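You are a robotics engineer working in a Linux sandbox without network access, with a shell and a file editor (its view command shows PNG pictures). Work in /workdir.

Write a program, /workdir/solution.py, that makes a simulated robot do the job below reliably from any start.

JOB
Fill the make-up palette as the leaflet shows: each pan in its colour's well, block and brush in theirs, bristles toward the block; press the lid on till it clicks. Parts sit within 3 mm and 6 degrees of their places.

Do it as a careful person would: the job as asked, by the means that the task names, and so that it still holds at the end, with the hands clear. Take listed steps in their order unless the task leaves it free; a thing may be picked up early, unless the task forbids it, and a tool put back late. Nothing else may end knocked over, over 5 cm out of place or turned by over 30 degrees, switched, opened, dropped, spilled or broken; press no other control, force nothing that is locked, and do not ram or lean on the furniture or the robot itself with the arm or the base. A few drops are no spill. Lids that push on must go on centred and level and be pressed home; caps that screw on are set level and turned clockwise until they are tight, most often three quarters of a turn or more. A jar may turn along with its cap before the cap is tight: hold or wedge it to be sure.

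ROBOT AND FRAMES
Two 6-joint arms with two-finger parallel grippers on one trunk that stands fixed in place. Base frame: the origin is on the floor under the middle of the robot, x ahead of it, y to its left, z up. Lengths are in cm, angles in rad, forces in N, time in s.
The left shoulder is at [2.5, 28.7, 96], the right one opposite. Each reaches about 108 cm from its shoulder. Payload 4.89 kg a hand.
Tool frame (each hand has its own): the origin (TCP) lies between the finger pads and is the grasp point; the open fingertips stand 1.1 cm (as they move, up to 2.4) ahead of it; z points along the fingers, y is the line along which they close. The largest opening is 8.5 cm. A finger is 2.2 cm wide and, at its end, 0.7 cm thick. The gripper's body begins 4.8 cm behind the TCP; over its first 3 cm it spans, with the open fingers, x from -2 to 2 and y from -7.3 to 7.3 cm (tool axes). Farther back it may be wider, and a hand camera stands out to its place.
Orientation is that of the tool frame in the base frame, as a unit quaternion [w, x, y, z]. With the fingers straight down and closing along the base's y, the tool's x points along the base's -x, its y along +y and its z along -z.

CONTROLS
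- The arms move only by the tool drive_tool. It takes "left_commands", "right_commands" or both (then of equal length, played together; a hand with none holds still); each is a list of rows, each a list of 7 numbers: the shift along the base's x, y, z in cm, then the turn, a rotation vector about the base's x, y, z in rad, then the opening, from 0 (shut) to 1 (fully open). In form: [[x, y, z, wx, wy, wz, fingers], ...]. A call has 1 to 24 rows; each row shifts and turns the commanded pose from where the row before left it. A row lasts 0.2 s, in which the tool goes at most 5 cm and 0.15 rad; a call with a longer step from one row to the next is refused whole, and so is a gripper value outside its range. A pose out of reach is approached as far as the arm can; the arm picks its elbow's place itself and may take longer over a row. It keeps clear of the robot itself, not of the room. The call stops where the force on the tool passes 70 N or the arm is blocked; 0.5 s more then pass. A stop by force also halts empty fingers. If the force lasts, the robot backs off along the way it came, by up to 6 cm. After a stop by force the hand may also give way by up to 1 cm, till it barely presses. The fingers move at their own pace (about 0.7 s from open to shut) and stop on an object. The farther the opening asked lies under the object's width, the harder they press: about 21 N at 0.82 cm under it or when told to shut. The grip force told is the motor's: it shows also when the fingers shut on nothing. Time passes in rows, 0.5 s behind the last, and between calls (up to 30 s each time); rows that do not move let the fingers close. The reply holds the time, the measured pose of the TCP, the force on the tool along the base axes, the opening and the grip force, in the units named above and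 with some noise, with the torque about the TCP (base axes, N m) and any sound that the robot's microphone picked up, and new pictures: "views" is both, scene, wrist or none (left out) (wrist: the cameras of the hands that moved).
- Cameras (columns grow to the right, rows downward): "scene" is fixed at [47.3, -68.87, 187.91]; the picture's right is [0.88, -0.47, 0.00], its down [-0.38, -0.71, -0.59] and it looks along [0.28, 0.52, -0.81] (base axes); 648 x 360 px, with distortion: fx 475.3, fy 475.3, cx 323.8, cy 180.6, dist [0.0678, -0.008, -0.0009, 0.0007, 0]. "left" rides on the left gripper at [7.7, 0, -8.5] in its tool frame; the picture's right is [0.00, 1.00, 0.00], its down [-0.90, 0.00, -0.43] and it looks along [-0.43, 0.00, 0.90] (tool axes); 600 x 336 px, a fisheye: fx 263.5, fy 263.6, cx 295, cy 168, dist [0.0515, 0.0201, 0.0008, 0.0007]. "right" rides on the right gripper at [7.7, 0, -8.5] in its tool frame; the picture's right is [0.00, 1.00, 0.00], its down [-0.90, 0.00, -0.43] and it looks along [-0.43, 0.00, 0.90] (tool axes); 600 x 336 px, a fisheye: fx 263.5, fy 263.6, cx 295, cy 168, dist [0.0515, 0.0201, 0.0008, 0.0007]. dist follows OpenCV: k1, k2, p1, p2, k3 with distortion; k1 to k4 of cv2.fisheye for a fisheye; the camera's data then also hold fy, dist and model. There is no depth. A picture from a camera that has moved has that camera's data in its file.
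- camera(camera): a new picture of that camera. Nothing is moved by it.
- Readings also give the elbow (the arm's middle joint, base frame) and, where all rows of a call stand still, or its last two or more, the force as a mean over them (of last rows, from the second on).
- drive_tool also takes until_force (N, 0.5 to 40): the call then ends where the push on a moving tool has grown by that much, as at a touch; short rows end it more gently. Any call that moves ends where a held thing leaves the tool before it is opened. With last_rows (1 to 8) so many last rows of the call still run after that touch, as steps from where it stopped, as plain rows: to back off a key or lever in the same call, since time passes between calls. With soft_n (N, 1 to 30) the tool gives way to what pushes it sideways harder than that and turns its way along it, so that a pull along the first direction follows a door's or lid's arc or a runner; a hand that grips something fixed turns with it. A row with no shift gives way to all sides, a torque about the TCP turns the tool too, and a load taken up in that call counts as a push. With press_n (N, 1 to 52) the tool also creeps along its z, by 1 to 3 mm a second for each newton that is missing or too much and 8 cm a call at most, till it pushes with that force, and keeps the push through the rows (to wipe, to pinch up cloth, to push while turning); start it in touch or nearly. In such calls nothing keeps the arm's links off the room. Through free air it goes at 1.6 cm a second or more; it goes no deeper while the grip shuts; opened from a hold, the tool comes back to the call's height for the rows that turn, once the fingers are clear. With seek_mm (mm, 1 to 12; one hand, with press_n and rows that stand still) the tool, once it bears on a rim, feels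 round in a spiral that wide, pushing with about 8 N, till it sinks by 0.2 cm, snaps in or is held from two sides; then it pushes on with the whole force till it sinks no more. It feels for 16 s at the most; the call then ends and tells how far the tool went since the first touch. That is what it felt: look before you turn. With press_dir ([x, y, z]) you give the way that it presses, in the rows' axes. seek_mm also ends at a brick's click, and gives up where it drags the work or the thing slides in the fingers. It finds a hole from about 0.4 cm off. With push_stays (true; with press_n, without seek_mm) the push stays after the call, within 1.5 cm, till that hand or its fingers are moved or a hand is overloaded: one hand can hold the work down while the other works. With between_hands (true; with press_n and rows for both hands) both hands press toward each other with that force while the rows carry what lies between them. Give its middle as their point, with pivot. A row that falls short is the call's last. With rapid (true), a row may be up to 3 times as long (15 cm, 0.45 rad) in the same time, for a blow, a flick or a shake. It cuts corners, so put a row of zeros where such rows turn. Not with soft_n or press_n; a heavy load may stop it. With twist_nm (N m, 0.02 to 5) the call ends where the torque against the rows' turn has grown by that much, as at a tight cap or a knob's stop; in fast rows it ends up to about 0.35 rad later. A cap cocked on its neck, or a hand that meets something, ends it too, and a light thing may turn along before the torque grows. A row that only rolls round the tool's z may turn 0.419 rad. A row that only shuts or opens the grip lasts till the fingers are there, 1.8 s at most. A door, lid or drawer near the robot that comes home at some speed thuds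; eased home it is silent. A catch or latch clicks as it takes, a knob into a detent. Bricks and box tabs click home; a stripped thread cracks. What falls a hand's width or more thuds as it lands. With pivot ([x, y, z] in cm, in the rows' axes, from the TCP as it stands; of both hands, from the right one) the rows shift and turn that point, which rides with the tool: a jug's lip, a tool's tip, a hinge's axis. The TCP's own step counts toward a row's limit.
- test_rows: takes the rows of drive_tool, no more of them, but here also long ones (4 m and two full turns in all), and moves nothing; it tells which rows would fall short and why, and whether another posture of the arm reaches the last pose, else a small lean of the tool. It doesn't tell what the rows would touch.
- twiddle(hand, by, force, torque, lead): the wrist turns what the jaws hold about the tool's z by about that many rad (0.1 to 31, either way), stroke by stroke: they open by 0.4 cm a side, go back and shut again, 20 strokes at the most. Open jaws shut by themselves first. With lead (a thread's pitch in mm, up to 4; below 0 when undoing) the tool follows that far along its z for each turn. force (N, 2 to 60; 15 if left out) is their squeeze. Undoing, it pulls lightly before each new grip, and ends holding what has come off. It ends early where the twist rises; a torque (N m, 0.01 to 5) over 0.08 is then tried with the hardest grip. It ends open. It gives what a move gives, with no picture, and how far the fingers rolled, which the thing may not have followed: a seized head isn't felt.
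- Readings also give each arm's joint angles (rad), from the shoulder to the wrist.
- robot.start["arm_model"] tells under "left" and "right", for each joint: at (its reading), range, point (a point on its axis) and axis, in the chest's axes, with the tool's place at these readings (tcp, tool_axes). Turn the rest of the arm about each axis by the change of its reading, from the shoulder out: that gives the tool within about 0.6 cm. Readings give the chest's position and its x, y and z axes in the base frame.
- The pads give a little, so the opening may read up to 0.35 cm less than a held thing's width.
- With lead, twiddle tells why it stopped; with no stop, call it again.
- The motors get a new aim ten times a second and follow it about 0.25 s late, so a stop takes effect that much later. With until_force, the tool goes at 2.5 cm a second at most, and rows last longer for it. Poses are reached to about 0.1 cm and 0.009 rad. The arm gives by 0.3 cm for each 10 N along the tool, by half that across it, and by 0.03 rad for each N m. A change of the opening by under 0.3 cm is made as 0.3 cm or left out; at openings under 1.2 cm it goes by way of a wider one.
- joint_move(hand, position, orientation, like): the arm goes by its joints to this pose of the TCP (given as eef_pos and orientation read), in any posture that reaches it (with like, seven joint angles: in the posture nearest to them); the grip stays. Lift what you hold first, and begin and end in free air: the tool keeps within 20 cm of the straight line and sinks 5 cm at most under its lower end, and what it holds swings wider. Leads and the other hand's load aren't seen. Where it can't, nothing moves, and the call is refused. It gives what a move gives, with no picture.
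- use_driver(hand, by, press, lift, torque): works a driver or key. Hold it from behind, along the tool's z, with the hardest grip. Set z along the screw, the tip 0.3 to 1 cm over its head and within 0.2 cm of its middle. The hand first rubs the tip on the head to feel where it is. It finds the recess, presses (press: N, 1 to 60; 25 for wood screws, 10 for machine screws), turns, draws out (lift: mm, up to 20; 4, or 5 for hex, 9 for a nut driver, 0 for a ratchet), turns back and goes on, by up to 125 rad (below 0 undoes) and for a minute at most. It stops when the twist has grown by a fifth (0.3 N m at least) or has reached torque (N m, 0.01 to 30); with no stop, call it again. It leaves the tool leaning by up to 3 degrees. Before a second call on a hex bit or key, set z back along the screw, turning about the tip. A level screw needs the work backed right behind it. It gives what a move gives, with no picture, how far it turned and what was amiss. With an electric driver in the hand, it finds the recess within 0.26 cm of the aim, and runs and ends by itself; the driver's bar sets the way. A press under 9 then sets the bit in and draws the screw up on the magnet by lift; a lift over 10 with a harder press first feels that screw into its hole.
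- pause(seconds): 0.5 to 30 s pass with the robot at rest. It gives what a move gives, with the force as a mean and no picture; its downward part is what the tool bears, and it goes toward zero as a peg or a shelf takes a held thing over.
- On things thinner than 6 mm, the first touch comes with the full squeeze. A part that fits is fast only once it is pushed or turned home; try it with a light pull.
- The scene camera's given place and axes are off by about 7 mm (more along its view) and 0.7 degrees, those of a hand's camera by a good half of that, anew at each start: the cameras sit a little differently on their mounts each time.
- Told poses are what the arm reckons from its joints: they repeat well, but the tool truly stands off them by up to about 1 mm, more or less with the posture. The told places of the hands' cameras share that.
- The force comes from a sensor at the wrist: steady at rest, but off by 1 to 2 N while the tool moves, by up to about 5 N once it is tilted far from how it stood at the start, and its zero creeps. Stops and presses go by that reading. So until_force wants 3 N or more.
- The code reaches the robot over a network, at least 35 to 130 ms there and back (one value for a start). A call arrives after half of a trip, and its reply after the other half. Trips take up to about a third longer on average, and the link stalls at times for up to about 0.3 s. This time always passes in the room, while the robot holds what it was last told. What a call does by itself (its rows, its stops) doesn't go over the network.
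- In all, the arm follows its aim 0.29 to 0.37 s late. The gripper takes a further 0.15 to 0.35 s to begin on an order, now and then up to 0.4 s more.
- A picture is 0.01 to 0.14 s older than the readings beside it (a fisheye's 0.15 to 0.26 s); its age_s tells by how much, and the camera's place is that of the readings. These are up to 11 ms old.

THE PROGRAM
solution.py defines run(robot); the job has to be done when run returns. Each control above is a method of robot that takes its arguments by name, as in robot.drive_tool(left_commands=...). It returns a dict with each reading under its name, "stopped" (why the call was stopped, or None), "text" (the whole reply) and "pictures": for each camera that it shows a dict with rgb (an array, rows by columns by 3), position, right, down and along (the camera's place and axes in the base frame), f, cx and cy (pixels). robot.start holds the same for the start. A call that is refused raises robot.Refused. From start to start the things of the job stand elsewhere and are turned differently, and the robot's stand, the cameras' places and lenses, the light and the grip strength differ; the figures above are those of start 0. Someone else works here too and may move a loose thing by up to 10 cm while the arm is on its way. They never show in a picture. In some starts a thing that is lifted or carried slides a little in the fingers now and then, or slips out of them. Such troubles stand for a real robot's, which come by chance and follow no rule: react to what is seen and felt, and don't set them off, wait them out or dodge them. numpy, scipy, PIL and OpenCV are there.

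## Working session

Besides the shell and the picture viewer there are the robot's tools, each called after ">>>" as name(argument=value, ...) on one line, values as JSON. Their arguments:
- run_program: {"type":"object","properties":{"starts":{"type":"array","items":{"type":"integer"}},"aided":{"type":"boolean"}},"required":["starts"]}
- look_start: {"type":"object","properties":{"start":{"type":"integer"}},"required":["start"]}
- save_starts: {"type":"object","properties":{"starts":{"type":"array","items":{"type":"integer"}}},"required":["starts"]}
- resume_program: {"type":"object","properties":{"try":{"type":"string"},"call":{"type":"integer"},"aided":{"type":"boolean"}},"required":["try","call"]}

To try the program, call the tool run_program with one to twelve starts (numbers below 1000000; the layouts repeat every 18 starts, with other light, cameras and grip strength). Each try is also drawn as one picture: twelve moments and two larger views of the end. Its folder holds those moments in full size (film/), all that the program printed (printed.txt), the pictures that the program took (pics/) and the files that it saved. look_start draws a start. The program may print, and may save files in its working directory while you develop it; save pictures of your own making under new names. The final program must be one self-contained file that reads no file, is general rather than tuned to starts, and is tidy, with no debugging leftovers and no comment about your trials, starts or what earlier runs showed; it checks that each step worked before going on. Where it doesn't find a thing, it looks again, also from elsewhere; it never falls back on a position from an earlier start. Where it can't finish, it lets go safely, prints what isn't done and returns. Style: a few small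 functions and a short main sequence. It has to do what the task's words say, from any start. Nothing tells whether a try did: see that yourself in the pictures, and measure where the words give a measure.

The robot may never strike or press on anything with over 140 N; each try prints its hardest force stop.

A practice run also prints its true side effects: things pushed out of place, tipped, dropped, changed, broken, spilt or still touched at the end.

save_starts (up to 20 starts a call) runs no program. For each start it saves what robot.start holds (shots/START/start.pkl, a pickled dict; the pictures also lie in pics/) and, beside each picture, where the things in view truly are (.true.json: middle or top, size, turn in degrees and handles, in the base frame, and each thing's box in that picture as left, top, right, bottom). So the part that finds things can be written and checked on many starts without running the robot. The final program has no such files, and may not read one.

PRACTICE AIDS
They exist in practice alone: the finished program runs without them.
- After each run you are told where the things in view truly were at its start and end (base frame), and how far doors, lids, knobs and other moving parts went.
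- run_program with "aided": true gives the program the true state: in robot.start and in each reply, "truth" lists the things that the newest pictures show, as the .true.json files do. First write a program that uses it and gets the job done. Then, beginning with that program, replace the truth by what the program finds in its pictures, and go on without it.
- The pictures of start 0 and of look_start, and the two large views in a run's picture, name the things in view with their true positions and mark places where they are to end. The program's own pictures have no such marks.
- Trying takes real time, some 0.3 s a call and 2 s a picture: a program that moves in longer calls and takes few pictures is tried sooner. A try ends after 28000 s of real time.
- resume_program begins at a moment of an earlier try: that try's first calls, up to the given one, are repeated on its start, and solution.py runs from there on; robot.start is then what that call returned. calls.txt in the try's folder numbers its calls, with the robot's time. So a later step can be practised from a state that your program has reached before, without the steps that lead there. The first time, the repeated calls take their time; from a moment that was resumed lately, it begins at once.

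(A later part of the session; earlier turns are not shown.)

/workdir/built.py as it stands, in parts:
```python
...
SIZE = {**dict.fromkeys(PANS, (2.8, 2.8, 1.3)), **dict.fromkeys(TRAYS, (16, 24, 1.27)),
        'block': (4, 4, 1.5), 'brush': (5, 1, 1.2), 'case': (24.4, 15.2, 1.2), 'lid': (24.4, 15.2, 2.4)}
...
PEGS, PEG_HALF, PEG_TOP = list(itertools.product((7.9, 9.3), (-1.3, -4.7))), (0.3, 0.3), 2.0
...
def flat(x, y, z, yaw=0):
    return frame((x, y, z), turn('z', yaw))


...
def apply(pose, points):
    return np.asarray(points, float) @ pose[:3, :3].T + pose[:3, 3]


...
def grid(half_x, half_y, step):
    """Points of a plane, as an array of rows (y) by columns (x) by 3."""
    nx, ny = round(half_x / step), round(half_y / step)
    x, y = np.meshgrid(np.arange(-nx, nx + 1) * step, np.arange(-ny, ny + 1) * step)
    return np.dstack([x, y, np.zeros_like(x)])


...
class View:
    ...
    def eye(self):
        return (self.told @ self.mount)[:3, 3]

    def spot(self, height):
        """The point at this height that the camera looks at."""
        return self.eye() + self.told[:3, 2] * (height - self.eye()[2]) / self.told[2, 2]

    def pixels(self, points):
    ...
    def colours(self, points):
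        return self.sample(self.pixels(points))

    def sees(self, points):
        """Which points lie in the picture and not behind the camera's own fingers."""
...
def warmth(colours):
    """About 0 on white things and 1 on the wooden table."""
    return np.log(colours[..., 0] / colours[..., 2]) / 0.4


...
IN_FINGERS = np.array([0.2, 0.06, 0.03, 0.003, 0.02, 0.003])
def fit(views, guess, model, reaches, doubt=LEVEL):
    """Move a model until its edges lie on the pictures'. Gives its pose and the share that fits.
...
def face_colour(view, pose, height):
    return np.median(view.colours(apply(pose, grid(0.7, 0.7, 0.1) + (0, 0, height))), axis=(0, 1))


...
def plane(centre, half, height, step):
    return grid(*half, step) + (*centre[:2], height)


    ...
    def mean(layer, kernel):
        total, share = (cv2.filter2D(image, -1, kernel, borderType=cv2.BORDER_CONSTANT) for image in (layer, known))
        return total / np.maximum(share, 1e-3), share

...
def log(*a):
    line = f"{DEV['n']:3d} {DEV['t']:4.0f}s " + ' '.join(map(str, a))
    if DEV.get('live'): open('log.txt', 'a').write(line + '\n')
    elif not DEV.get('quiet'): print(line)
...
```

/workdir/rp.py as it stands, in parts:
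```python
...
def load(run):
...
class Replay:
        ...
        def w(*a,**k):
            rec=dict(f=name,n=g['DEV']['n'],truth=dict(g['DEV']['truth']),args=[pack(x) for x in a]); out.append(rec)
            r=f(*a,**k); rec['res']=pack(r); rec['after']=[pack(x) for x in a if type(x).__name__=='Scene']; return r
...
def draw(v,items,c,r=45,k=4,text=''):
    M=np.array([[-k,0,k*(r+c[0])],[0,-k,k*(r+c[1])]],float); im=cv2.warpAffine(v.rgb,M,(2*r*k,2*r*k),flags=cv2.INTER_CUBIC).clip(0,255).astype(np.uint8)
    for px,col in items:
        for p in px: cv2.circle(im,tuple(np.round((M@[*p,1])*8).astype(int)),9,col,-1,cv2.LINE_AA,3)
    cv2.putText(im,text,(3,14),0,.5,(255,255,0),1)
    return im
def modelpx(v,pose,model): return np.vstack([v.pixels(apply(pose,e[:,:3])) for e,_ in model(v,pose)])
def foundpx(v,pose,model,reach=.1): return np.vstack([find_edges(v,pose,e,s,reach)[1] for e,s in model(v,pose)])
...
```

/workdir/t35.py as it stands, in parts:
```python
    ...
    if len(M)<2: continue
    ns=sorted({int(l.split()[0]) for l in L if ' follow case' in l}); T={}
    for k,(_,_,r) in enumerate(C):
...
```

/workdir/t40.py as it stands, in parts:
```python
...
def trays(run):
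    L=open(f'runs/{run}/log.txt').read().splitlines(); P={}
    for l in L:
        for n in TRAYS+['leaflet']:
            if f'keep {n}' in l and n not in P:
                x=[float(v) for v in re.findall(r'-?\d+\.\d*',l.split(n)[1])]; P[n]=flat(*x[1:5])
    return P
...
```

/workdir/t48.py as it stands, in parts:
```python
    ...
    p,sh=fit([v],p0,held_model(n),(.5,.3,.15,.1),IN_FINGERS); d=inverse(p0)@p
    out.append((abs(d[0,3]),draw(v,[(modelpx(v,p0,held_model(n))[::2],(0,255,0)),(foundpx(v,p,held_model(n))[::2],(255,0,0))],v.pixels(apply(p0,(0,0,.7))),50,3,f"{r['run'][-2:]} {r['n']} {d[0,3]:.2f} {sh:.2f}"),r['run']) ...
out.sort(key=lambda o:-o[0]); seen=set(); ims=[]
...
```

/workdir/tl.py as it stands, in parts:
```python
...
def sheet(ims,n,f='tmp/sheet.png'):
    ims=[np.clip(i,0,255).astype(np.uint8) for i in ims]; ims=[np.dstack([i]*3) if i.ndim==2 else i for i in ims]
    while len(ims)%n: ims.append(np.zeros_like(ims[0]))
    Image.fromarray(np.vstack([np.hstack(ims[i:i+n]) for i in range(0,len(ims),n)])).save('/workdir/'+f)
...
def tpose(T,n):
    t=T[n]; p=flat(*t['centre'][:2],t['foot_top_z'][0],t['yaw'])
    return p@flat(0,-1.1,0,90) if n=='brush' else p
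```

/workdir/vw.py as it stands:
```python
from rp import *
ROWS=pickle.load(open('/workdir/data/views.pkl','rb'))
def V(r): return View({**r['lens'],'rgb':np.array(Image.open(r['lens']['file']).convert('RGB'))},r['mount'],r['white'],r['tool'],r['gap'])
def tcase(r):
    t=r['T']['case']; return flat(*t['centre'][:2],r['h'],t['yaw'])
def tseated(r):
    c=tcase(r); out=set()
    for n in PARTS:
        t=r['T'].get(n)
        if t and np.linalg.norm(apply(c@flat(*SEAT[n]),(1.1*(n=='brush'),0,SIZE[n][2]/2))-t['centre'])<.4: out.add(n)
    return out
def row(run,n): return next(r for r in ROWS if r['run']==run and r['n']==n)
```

View /workdir/tmp/sheet.png

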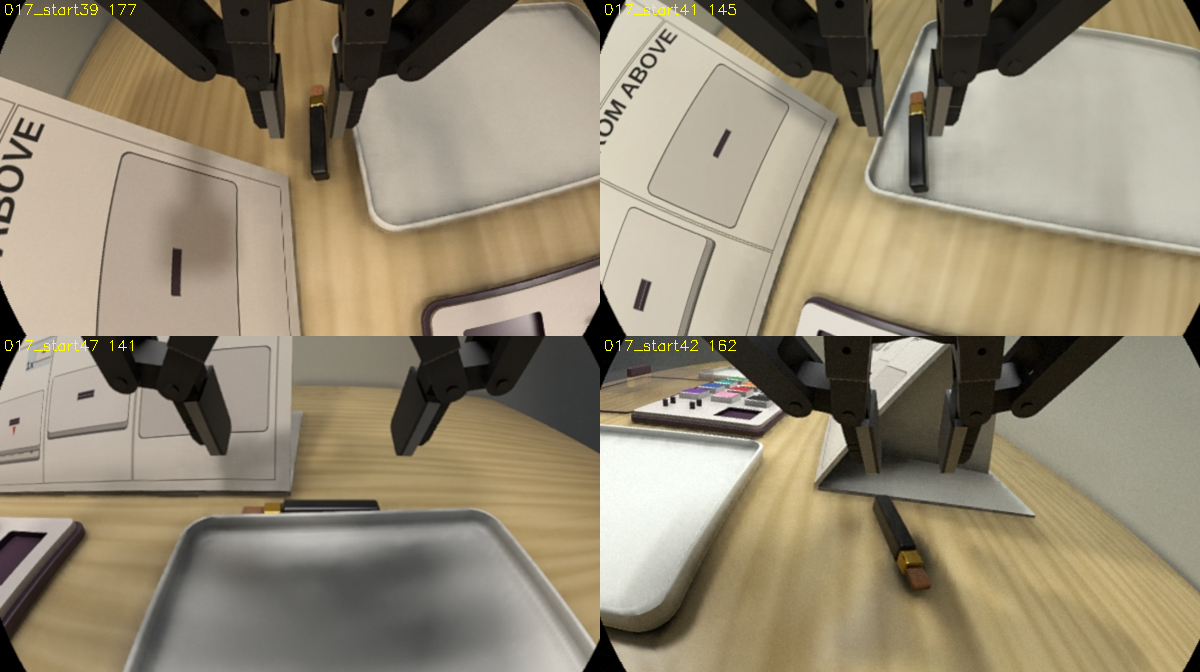

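```bash
cd /workdir; cat > t50.py <<'E'
from vw import *
ims=[]
for r in ROWS:
    h=[l for l in r['log'] if l.split()[0]=='held']
    if not h or not .9<r['gap']<1.1 or not r['case'] or np.linalg.norm(r['T']['brush']['centre']-r['tool'][:3,3])>4: continue
    L=open(f"runs/{r['run']}/log.txt").read().splitlines(); nxt=[l for l in L if l.split()[2:3]==['in'] and int(l.split()[0])>r['n']][:1]
    c=[l for l in r['log'] if 'follow case' in l][0]
    print(r['run'][2:],r['n'],h[0][5:].split('gap')[0],'|',c[c.index('E'):],'|',re.findall(r'-?\d+\.\d*',nxt[0])[2] if nxt else '')
    if r['run'][:3]=='017' and len(ims)<8 and (not ims or last!=r['run']):
        last=r['run']; v=V(r); p0=tpose(r['T'],'brush'); p0[2,3]=r['T']['brush']['centre'][2]-.6; p,sh=fit([v],p0,brush_model,(.5,.3,.15,.1),IN_FINGERS)
        pegs=v.pixels(apply(tcase(r),[(*q,2) for q in PEGS]))
        ims.append(draw(v,[(modelpx(v,p0,brush_model)[::2],(0,255,0)),(foundpx(v,p,brush_model)[::2],(255,0,0)),(pegs,(0,255,255))],v.pixels(apply(p0,(-.5,0,0))),75,2,f"{r['run'][-2:]} {r['n']}"))
sheet(ims,4)
E
python3 t50.py | cut -c1-150
```

```text
4_start18 188  0.53 [-0.02  0.17 -0.  ] [-0.   0.5 -0. ] E[0.16 0.22 0.19] 0 tilt1  | E[0.18 0.16 0.19] -0 | 0.06
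4_start21 201  0.77 [ 0.03  0.12 -0.  ] [-0.   0.9  0. ] E[-0.02  0.14  0.03] -0 tilt1  | E[0.09 0.13 0.05] 0 | 0.87
4_start23 213  0.61 [ 0.01 -0.09 -0.  ] [0.  0.9 0. ] E[ 0.08 -0.1  -0.04] -1  | E[ 0.16 -0.03  0.01] -0 | 0.08
4_start24 183  0.91 [ 0.08 -0.03  0.  ] [0.  0.1 0. ] E[0.08 0.01 0.1 ] -0  | E[ 0.07 -0.1   0.06] -0 | 0.84
4_start25 281  0.53 [-0.14  0.1  -0.  ] [-0.   0.5 -0. ] E[-0.01 -0.05  0.02] 0  | E[ 0.06 -0.01 -0.04] -0 | 0.99
6_start27 217  0.59 [-0.06 -0.08 -0.01] [0.  0.6 0. ] E[-0.    0.06  0.1 ] -180 tilt180  | E[0.07 0.01 0.07] 0 | 0.08
6_start28 205  0.81 [ 0.06  0.01 -0.  ] [-0.   0.7 -0. ] E[0.14 0.04 0.08] -180 tilt179  | E[0.13 0.02 0.08] 1 | 0.06
6_start30 253  0.71 [-0.17 -0.03 -0.01] [ 0.  -0.2  0. ] E[-0.17  0.02  0.03] -180 tilt180  | E[-0.18  0.    0.08] 0 | 0.03
6_start30 383  0.66 [-0.01 -0.09 -0.  ] [0.  0.3 0. ] E[ 0.09 -0.04  0.07] -180 tilt179  | E[0.07 0.   0.08] 0 | 0.83
6_start33 310  0.57 [-0.   -0.03 -0.  ] [ 0.   0.6 -0. ] E[-0.05 -0.05  0.08] 0 tilt1  | E[-0.03  0.11  0.04] 0 | 0.85
6_start34 294  0.57 [-0.03 -0.07 -0.  ] [0.  0.7 0. ] E[ 0.05 -0.05  0.16] 180 tilt179  | E[ 0.09 -0.04  0.16] 1 | 0.1
7_start36 181  0.59 [ 0.05 -0.07 -0.  ] [0.  0.4 0. ] E[-0.08 -0.09  0.05] -0 tilt1  | E[-0.13 -0.1   0.08] -0 | 0.83
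7_start37 166  0.67 [ 0.09  0.09 -0.  ] [-0.   0.7 -0. ] E[0.15 0.12 0.05] 0  | E[0.15 0.12 0.05] -0 | 0.87
7_start38 159  0.76 [ 0.04  0.   -0.  ] [-0.  -0.5  0. ] E[-0.22 -0.01  0.06] 0  | E[-0.2   0.12  0.04] -0 | 0.88
7_start40 194  0.73 [ 0.05 -0.05 -0.  ] [0.  1.1 0. ] E[ 0.05 -0.17  0.1 ] 0 tilt1  | E[ 0.07 -0.17  0.07] 0 | 0.88
7_start42 178  0.52 [ 0.09 -0.01 -0.  ] [0.  1.2 0. ] E[ 0.02  0.06 -0.05] -0 tilt1  | E[0.12 0.2  0.02] 0 | 0.85
7_start43 148  0.73 [ 0.07  0.06 -0.  ] [-0.  1. -0.] E[0.09 0.01 0.01] 0 tilt1  | E[0.18 0.02 0.05] 0 | 0.1
7_start44 177  0.46 [0.06 0.08 0.  ] [-0.   0.9 -0. ] E[0.22 0.1  0.03] -0 tilt1  | E[0.08 0.2  0.05] -0 | 0.81
7_start45 193  0.46 [ 0.06 -0.12 -0.  ] [0.  0.3 0. ] E[ 0.01 -0.07  0.08] -1 tilt1  | E[-0.03 -0.09  0.09] 0 | 0.86
7_start46 167  0.63 [-0.08  0.08 -0.  ] [-0.   0.4 -0. ] E[-0.1   0.18 -0.07] -0  | E[-0.13  0.15 -0.02] 0 | 0.02
```

View /workdir/tmp/sheet.png

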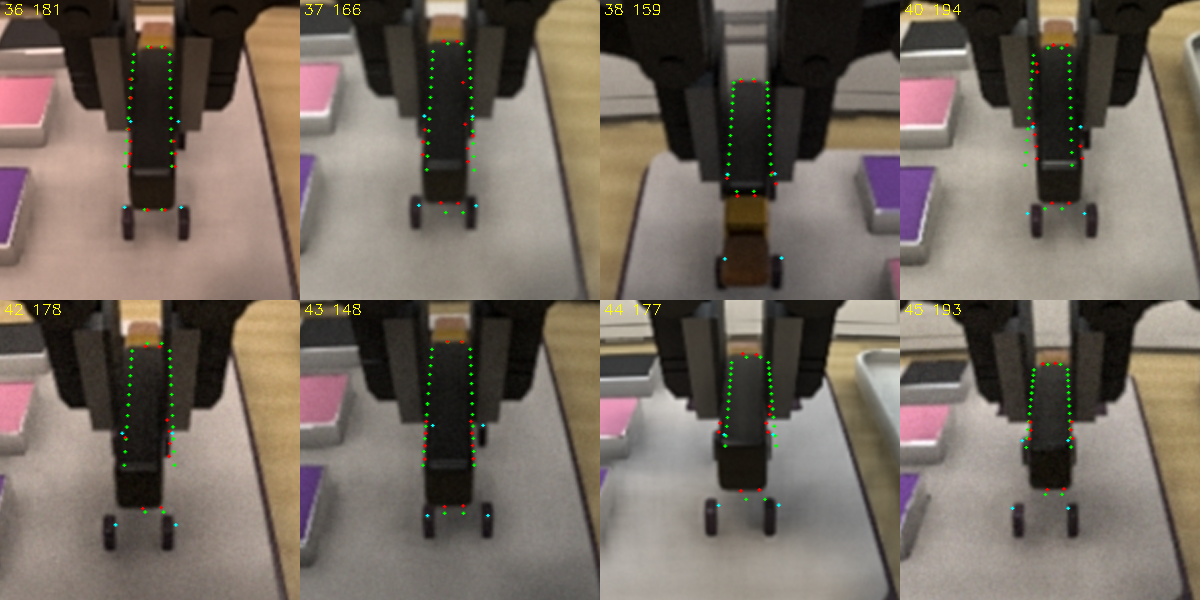

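```bash
cd /workdir; python3 - <<'E'
from rp import *
C=load('017_start47'); m=C[0][2]['arm_model']
for k,v in m['left'].items(): print(k,np.array(v).round(2).tolist())
E
cat arm.py src/arm.py 2>/dev/null | head -60; cat t9.py; grep -E '^ (5[6-9]|6[0-4]) ' runs/017_start39/log.txt runs/017_start45/log.txt | cut -c1-170 | grep -vE 'sits|follow case'
```

```text
at [0.09, 0.12, 0.0, 1.67, 1.8, 1.57, 0.09]
range [[-2.97, 2.97], [-1.66, 1.95], [0.0, 0.0], [0.03, 2.86], [-1.15, 4.76], [-2.97, 2.97], [-3.05, 3.05]]
point [[6.0, 42.0, 0.0], [4.71, 28.26, 0.0], [4.71, 28.26, 0.0], [11.21, 40.81, 42.17], [49.26, 37.25, 33.42], [48.07, 24.6, 33.42], [58.02, 23.67, 23.41]]
axis [[0.0, 0.0, -1.0], [0.09, 1.0, 0.0], [0.0, 0.0, 0.0], [0.09, 1.0, 0.0], [-0.09, -1.0, 0.0], [1.0, -0.09, -0.0], [0.0, 0.0, 1.0]]
import numpy as np, cv2, pickle, time
from collections import namedtuple
from scipy.spatial.transform import Rotation
UP=np.array([0.,0,1])
def turn(axis,deg): return Rotation.from_euler(axis,deg,degrees=True).as_matrix()
def tool_axes(yaw,tilt): return turn('z',yaw)@turn('y',180-tilt)
class Arm:
    def __init__(s,robot,side):
        s.robot,s.side,s.reading,s.grip=robot,side,robot.start,1.0
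        m=robot.start['arm_model'][side]; P=np.array(m['point']); A=np.array(m['axis'])
        off=lambda a,b,ax: np.linalg.norm(np.cross(a-b,ax))
        s.base=P[0]+robot.start['chest position']
        s.span=off(P[3],P[1],A[1])+off(P[4],P[3],A[1])
        s.offset=(P[5]-P[0])@A[1]; s.wrist=off(P[5],P[6],A[6]); s.hand=abs((m['tcp']-P[5])@A[6])
        s.yaw=0.
        pic=robot.start['pictures'][side]; p,R=s.pose()
        s.cam=R.T@(pic['position']-p); s.cam_dir=R.T@pic['along']
    def pose(s):
        w,x,y,z=s.reading[s.side+'_orientation']
        return np.array(s.reading[s.side+'_eef_pos']),Rotation.from_quat([x,y,z,w]).as_matrix()
    def slack(s,p,yaw,tilt):
        z=tool_axes(yaw,tilt)[:,2]; W=p-s.hand*z-s.base
        h=np.arctan2(W[1],W[0])-np.arcsin(s.offset/np.hypot(W[0],W[1])); n=np.array([-np.sin(h),np.cos(h),0])
        a=np.cross(z,n); V=W-s.wrist*a/np.linalg.norm(a)-s.offset*n
        return s.span-np.linalg.norm(V)
    def go(s,p,yaw,tilt,**kw):
        p0,R0=s.pose(); R=tool_axes(yaw,tilt); d=p-p0; w=Rotation.from_matrix(R@R0.T).as_rotvec()
        n=int(max(1,np.ceil(np.linalg.norm(d)/4.9),np.ceil(np.linalg.norm(w)/0.145)))
        rows=[[*map(float,d/n),*map(float,w/n),s.grip]]*n+[[0,0,0,0,0,0,s.grip]]*2
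        s.reading=s.robot.drive_tool(**{s.side+'_commands':rows},**kw)
        e=s.pose()[0]-p
        if np.abs(e).max()>.25: print('ERR',s.side,p,e,s.reading['text'][-300:])
        return s.reading
    def look(s,point,dist,yaw=0,tilts=(-5,0,5,10,15,20,25,30,35,40,45)):
        for tilt in tilts:
            p=point-tool_axes(yaw,tilt)@(s.cam+dist*s.cam_dir)
            if s.slack(p,yaw,tilt)>1.5: break
        return s.go(p,yaw,tilt,views='wrist'),tilt
from tl import *
import time,types
DEV['quiet']=True
C=pickle.load(open('data/cal.pkl','rb'))
def mkscene(s):
    V=data(s); T=truth(V); c=C[s]; sc=Scene(); sc.poses['case']=c['case']
    S=[mkc(V[k],c) for k in ('sL0','sL1','sR0','sR1')]
    sc.find_fixtures(S); sc.find_lid(S)
    return V,T,sc,S
def desc(m):
    a=m.arm.angles(m.source@m.grip.skew@m.grip.tool); b=m.arm.angles(m.target@m.grip.tool)
    return f"{m.arm.side[0].upper()}{a[1]:.0f}/{a[0]:.0f}>{b[0]:.0f}c{m.cost:.1f}"+('w' if m.grip.width>5 else '')+(f'[tw{yaw_of(m.grip.skew):.0f} ro{lean_of(m.grip.skew):.0f}]' if not np.allclose(m.grip.skew,np.eye(4)) else '')
if __name__=='__main__':
  for s in map(int,sys.argv[1:] or range(18)):
    V,T,sc,S=mkscene(s)
    for n in PARTS: sc.poses[n]=tpose(T,n)
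    if s==4: sc.poses['brown']=frame((77.75,-11.55,75.05),turn('y',-31)@turn('z',-2))
    arms=[Arm(types.SimpleNamespace(start=V['start']),side,sc) for side in ('left','right')]
    txt=''; t=time.time()
    for n in PARTS+['lid']:
        txt+=f' {n[:3]}:'
        for k in range(3):
            try: m=plan(arms,n,[])
            except Trouble as e: txt+='FAIL'; break
            txt+=desc(m)+('' if m.final else ',')
            sc.poses[n]=m.target
            if m.final: break
        sc.seated.add(n)
    print(s,bare_poses(arms,'red')[0][:2,3].round(),txt,f'{time.time()-t:.0f}s',flush=True)
runs/017_start39/log.txt: 58  184s  in [-0.04  0.02  0.06] [-0.1  0.1  0. ] True [-1.4, 0.1, 1.6]
runs/017_start39/log.txt: 60  187s MOVE beige R20/2>28c7.3 relay
runs/017_start39/log.txt: 61  190s  part beige 0.70 [96.84 -6.96 74.04] yaw 0.4 lean 0 E[ 15.14 -56.06   0.09] -8
runs/017_start39/log.txt: 61  190s  part brush 0.80 [ 97.64 -10.9   74.04] yaw -95.3 lean 0 E[0.04 0.1  0.04] -0
runs/017_start39/log.txt: 61  190s  aim [-0.04  0.37  0.  ] [ 0.   0.  -1.7] room 0.38
runs/017_start39/log.txt: 63  195s  down [-0.15  0.02 -0.25] [0.1 0.1 0.1] True [-0.3, -0.1, 1.4]
runs/017_start39/log.txt: 64  196s TROUBLE the fingers did not get round the beige
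runs/017_start45/log.txt: 56  170s MOVE beige L15/0>-3c0.7
runs/017_start45/log.txt: 57  174s  part beige 0.80 [86.18 34.83 74.49] yaw 0.1 lean 0 E[0.08 0.03 0.14] 0
runs/017_start45/log.txt: 57  174s  aim [-0.06  0.02  0.  ] [ 0.   0.  -0.1] room 1.65
runs/017_start45/log.txt: 59  177s  down [ 0.07 -0.    0.04] [-0.2 -0.2  0.4] False [0.9, -0.1, -0.1]
runs/017_start45/log.txt: 60  179s  gap 1.91 0.1 [1.0, -0.1, 0.0]
runs/017_start45/log.txt: 62  181s TROUBLE the fingers did not get round the beigeTraceback (most recent call last):
  File "<stdin>", line 3, in <module>
numpy._core._exceptions._UFuncOutputCastingError: Cannot cast ufunc 'multiply' output from dtype('float64') to dtype('bool') with casting rule 'same_kind'
```

```bash
cd /workdir; cat > t51.py <<'E'
from vw import *
r=row('017_start39',61); v=V(r); p=flat(96.84,-6.96,74.04,.4)
print(r['T']['green'],r['T']['beige'])
im=v.rgb.clip(0,255).astype(np.uint8).copy()
for q in modelpx(v,p,pan_model)[::2]: cv2.circle(im,tuple(q.round().astype(int)),1,(0,255,0),-1)
sheet([cv2.resize(im[::-1,::-1],None,fx=1.5,fy=1.5)],1)
E
python3 t51.py; grep -E ' part (beige|green)' runs/017_start39/log.txt | head -8 | cut -c1-140
```

```text
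{'name': 'green pan', 'centre': [96.8, -3.7, 74.6], 'size': [2.8, 2.8, 1.3], 'yaw': -150.0, 'tilt': 0, 'foot_top_z': [74.0, 75.3]} {'name': 'beige pan', 'centre': [81.7, 49.1, 74.6], 'size': [2.8, 2.8, 1.3], 'yaw': -172.0, 'tilt': 0, 'foot_top_z': [74.0, 75.3]}
 34   91s  part beige 0.60 [96.89 -7.33 74.04] yaw 2.0 lean 0 E[ 15.19 -56.43   0.09] -6
 34   91s  part green 0.00 -
 61  190s  part beige 0.70 [96.84 -6.96 74.04] yaw 0.4 lean 0 E[ 15.14 -56.06   0.09] -8
 74  227s  part beige 0.58 [81.59 49.02 74.04] yaw 7.4 lean 0 E[-0.11 -0.08  0.09] -1
 74  227s  part green 0.65 [96.69 -3.77 74.04] yaw 30.1 lean 0 E[-0.11 -0.07  0.09] 0
 76  264s  part beige 0.46 [81.52 49.1  74.04] yaw 7.3 lean 0 E[-0.18  0.    0.09] -1
166  476s  part green 0.80 [96.88 -3.68 74.04] yaw 29.6 lean 0 E[0.08 0.02 0.09] -0
```

View /workdir/tmp/sheet.png

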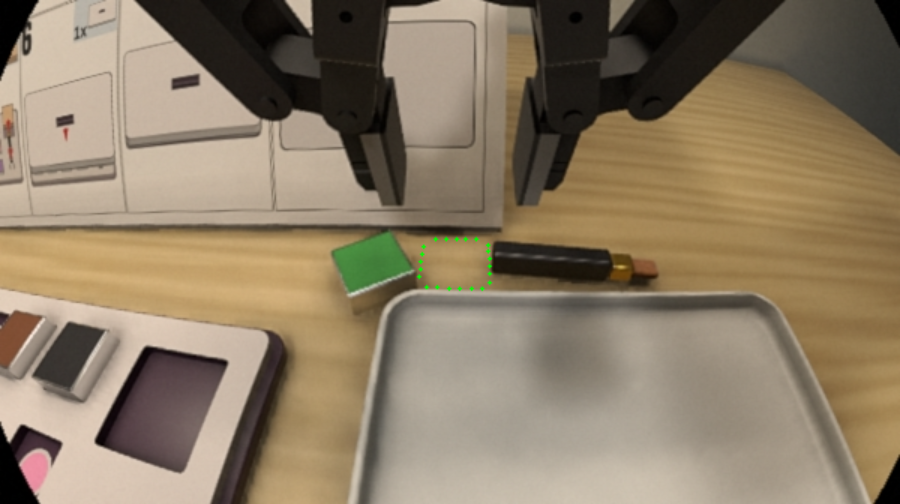

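```bash
cd /workdir; python3 - <<'E'
from rp import *
C=load('017_start47'); m=C[0][2]['arm_model']
for k in ('range',): print(k,m['left'][k])
E
cat > t52.py <<'E'
from vw import *
rng=np.random.default_rng(0); out={}
def hue(c): l=np.log(c); return l-l.mean(-1,keepdims=True)
for r in ROWS:
    if rng.random()>.25: continue
    v=None
    for n in ('beige','block','yellow','brown','orange'):
        t=r['T'].get(n)
        if not t or n not in r['fresh'] or t['tilt']>3 or t['centre'][2]>75.2: continue
        v=v or V(r); p=tpose(r['T'],n)
        if not v.sees(apply(p,grid(1.3,1.3,1.3)+(0,0,1.3))).all() or np.linalg.norm(v.eye()-p[:3,3])>40: continue
        P=plane(v.spot(74),(20,29),74,1); c=v.colours(P)[v.sees(P)]; w=np.abs(warmth(c)-1.15)<.55
        if w.sum()<50: continue
        wood=np.median(hue(c[w]),0); f=hue(face_colour(v,p,SIZE[n][2])); d=f-wood
        out.setdefault(n,[]).append((d[0]-d[2],2*d[1]-d[0]-d[2]))
        if n=='beige':
            for q in P[v.sees(P)][w][rng.integers(w.sum(),size=3)]:
                c2=v.colours(q+grid(1,1,.2)); 
                if np.std(warmth(c2))<.1: d=hue(np.median(c2,(0,1)))-wood; out.setdefault('wood',[]).append((d[0]-d[2],2*d[1]-d[0]-d[2]))
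for n,o in out.items(): print(n,len(o),'r-b',np.percentile(np.array(o)[:,0],[1,5,50,95,99]).round(2),'g',np.percentile(np.array(o)[:,1],[1,5,50,95,99]).round(2))
r=row('017_start39',61); v=V(r); p=flat(96.84,-6.96,74.04,.4);P=plane(v.spot(74),(20,29),74,1); c=v.colours(P)[v.sees(P)]; w=np.abs(warmth(c)-1.15)<.55;d=hue(face_colour(v,p,1.3))-np.median(hue(c[w]),0);print(d[0]-d[2],2*d[1]-d[0]-d[2], face_colour(v,p,1.3), np.median(c[w],0))
E
time python3 t52.py
```

```text
range [[-2.96706, 2.96706], [-1.65806, 1.95477], [0.0, 0.0], [0.03491, 2.86234], [-1.15192, 4.76475], [-2.96706, 2.96706], [-3.05433, 3.05433]]
brown 10 r-b [-0.03 -0.01  0.08  0.33  0.33] g [-0.31 -0.31 -0.28 -0.26 -0.26]
orange 38 r-b [0.66 0.68 0.9  1.1  1.13] g [-0.19 -0.15 -0.02  0.14  0.18]
block 171 r-b [-0.26 -0.21 -0.13 -0.08 -0.04] g [-0.17 -0.16 -0.14 -0.08 -0.03]
yellow 26 r-b [0.57 0.58 0.81 1.04 1.06] g [0.55 0.55 0.73 0.95 0.97]
beige 20 r-b [-0.08 -0.07 -0.02  0.01  0.02] g [-0.16 -0.16 -0.14 -0.12 -0.12]
wood 42 r-b [-0.05 -0.03  0.    0.05  0.06] g [-0.1  -0.02  0.01  0.02  0.03]
-0.040461108 -0.015295133 [0.8433139  0.77838594 0.5865869 ] [0.76847136 0.70029306 0.5103352 ]
real	0m9.623s
user	0m8.843s
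sys	0m0.442s
```

```bash
cd /workdir; cat > t52.py <<'E'
from vw import *
rng=np.random.default_rng(0); out={}
def gr(c): return np.log(c[...,1]**2/c[...,0]/c[...,2])
for r in ROWS:
    if rng.random()>.4: continue
    v=None
    for n in ('beige','block'):
        t=r['T'].get(n)
        if not t or n not in r['fresh'] or t['tilt']>3 or t['centre'][2]>75.6 or np.linalg.norm(np.subtract(r['T']['lid']['centre'],t['centre']))<14: continue
        v=v or V(r); p=tpose(r['T'],n)
        if not v.sees(apply(p,grid(1.3,1.3,1.3)+(0,0,1.3))).all() or np.linalg.norm(v.eye()-p[:3,3])>40: continue
        out.setdefault(n,[]).append(gr(face_colour(v,p,SIZE[n][2])))
        P=plane(v.spot(74),(20,29),74,1); c=v.colours(P)[v.sees(P)]; w=np.abs(warmth(c)-1.15)<.55
        if w.sum()>50: out.setdefault('wood',[]).append(np.median(gr(c[w])))
for n,o in out.items(): print(n,len(o),np.percentile(o,[0,.5,2,10,50,90,98,99.5,100]).round(2))
E
time python3 t52.py
```

```text
block 357 [0.03 0.04 0.04 0.04 0.06 0.09 0.15 0.19 0.19]
wood 915 [0.09 0.11 0.16 0.18 0.2  0.21 0.22 0.22 0.23]
beige 558 [-0.35 -0.01  0.03  0.05  0.06  0.07  0.1   0.12  0.15]
real	0m16.973s
user	0m16.189s
sys	0m0.536s
```

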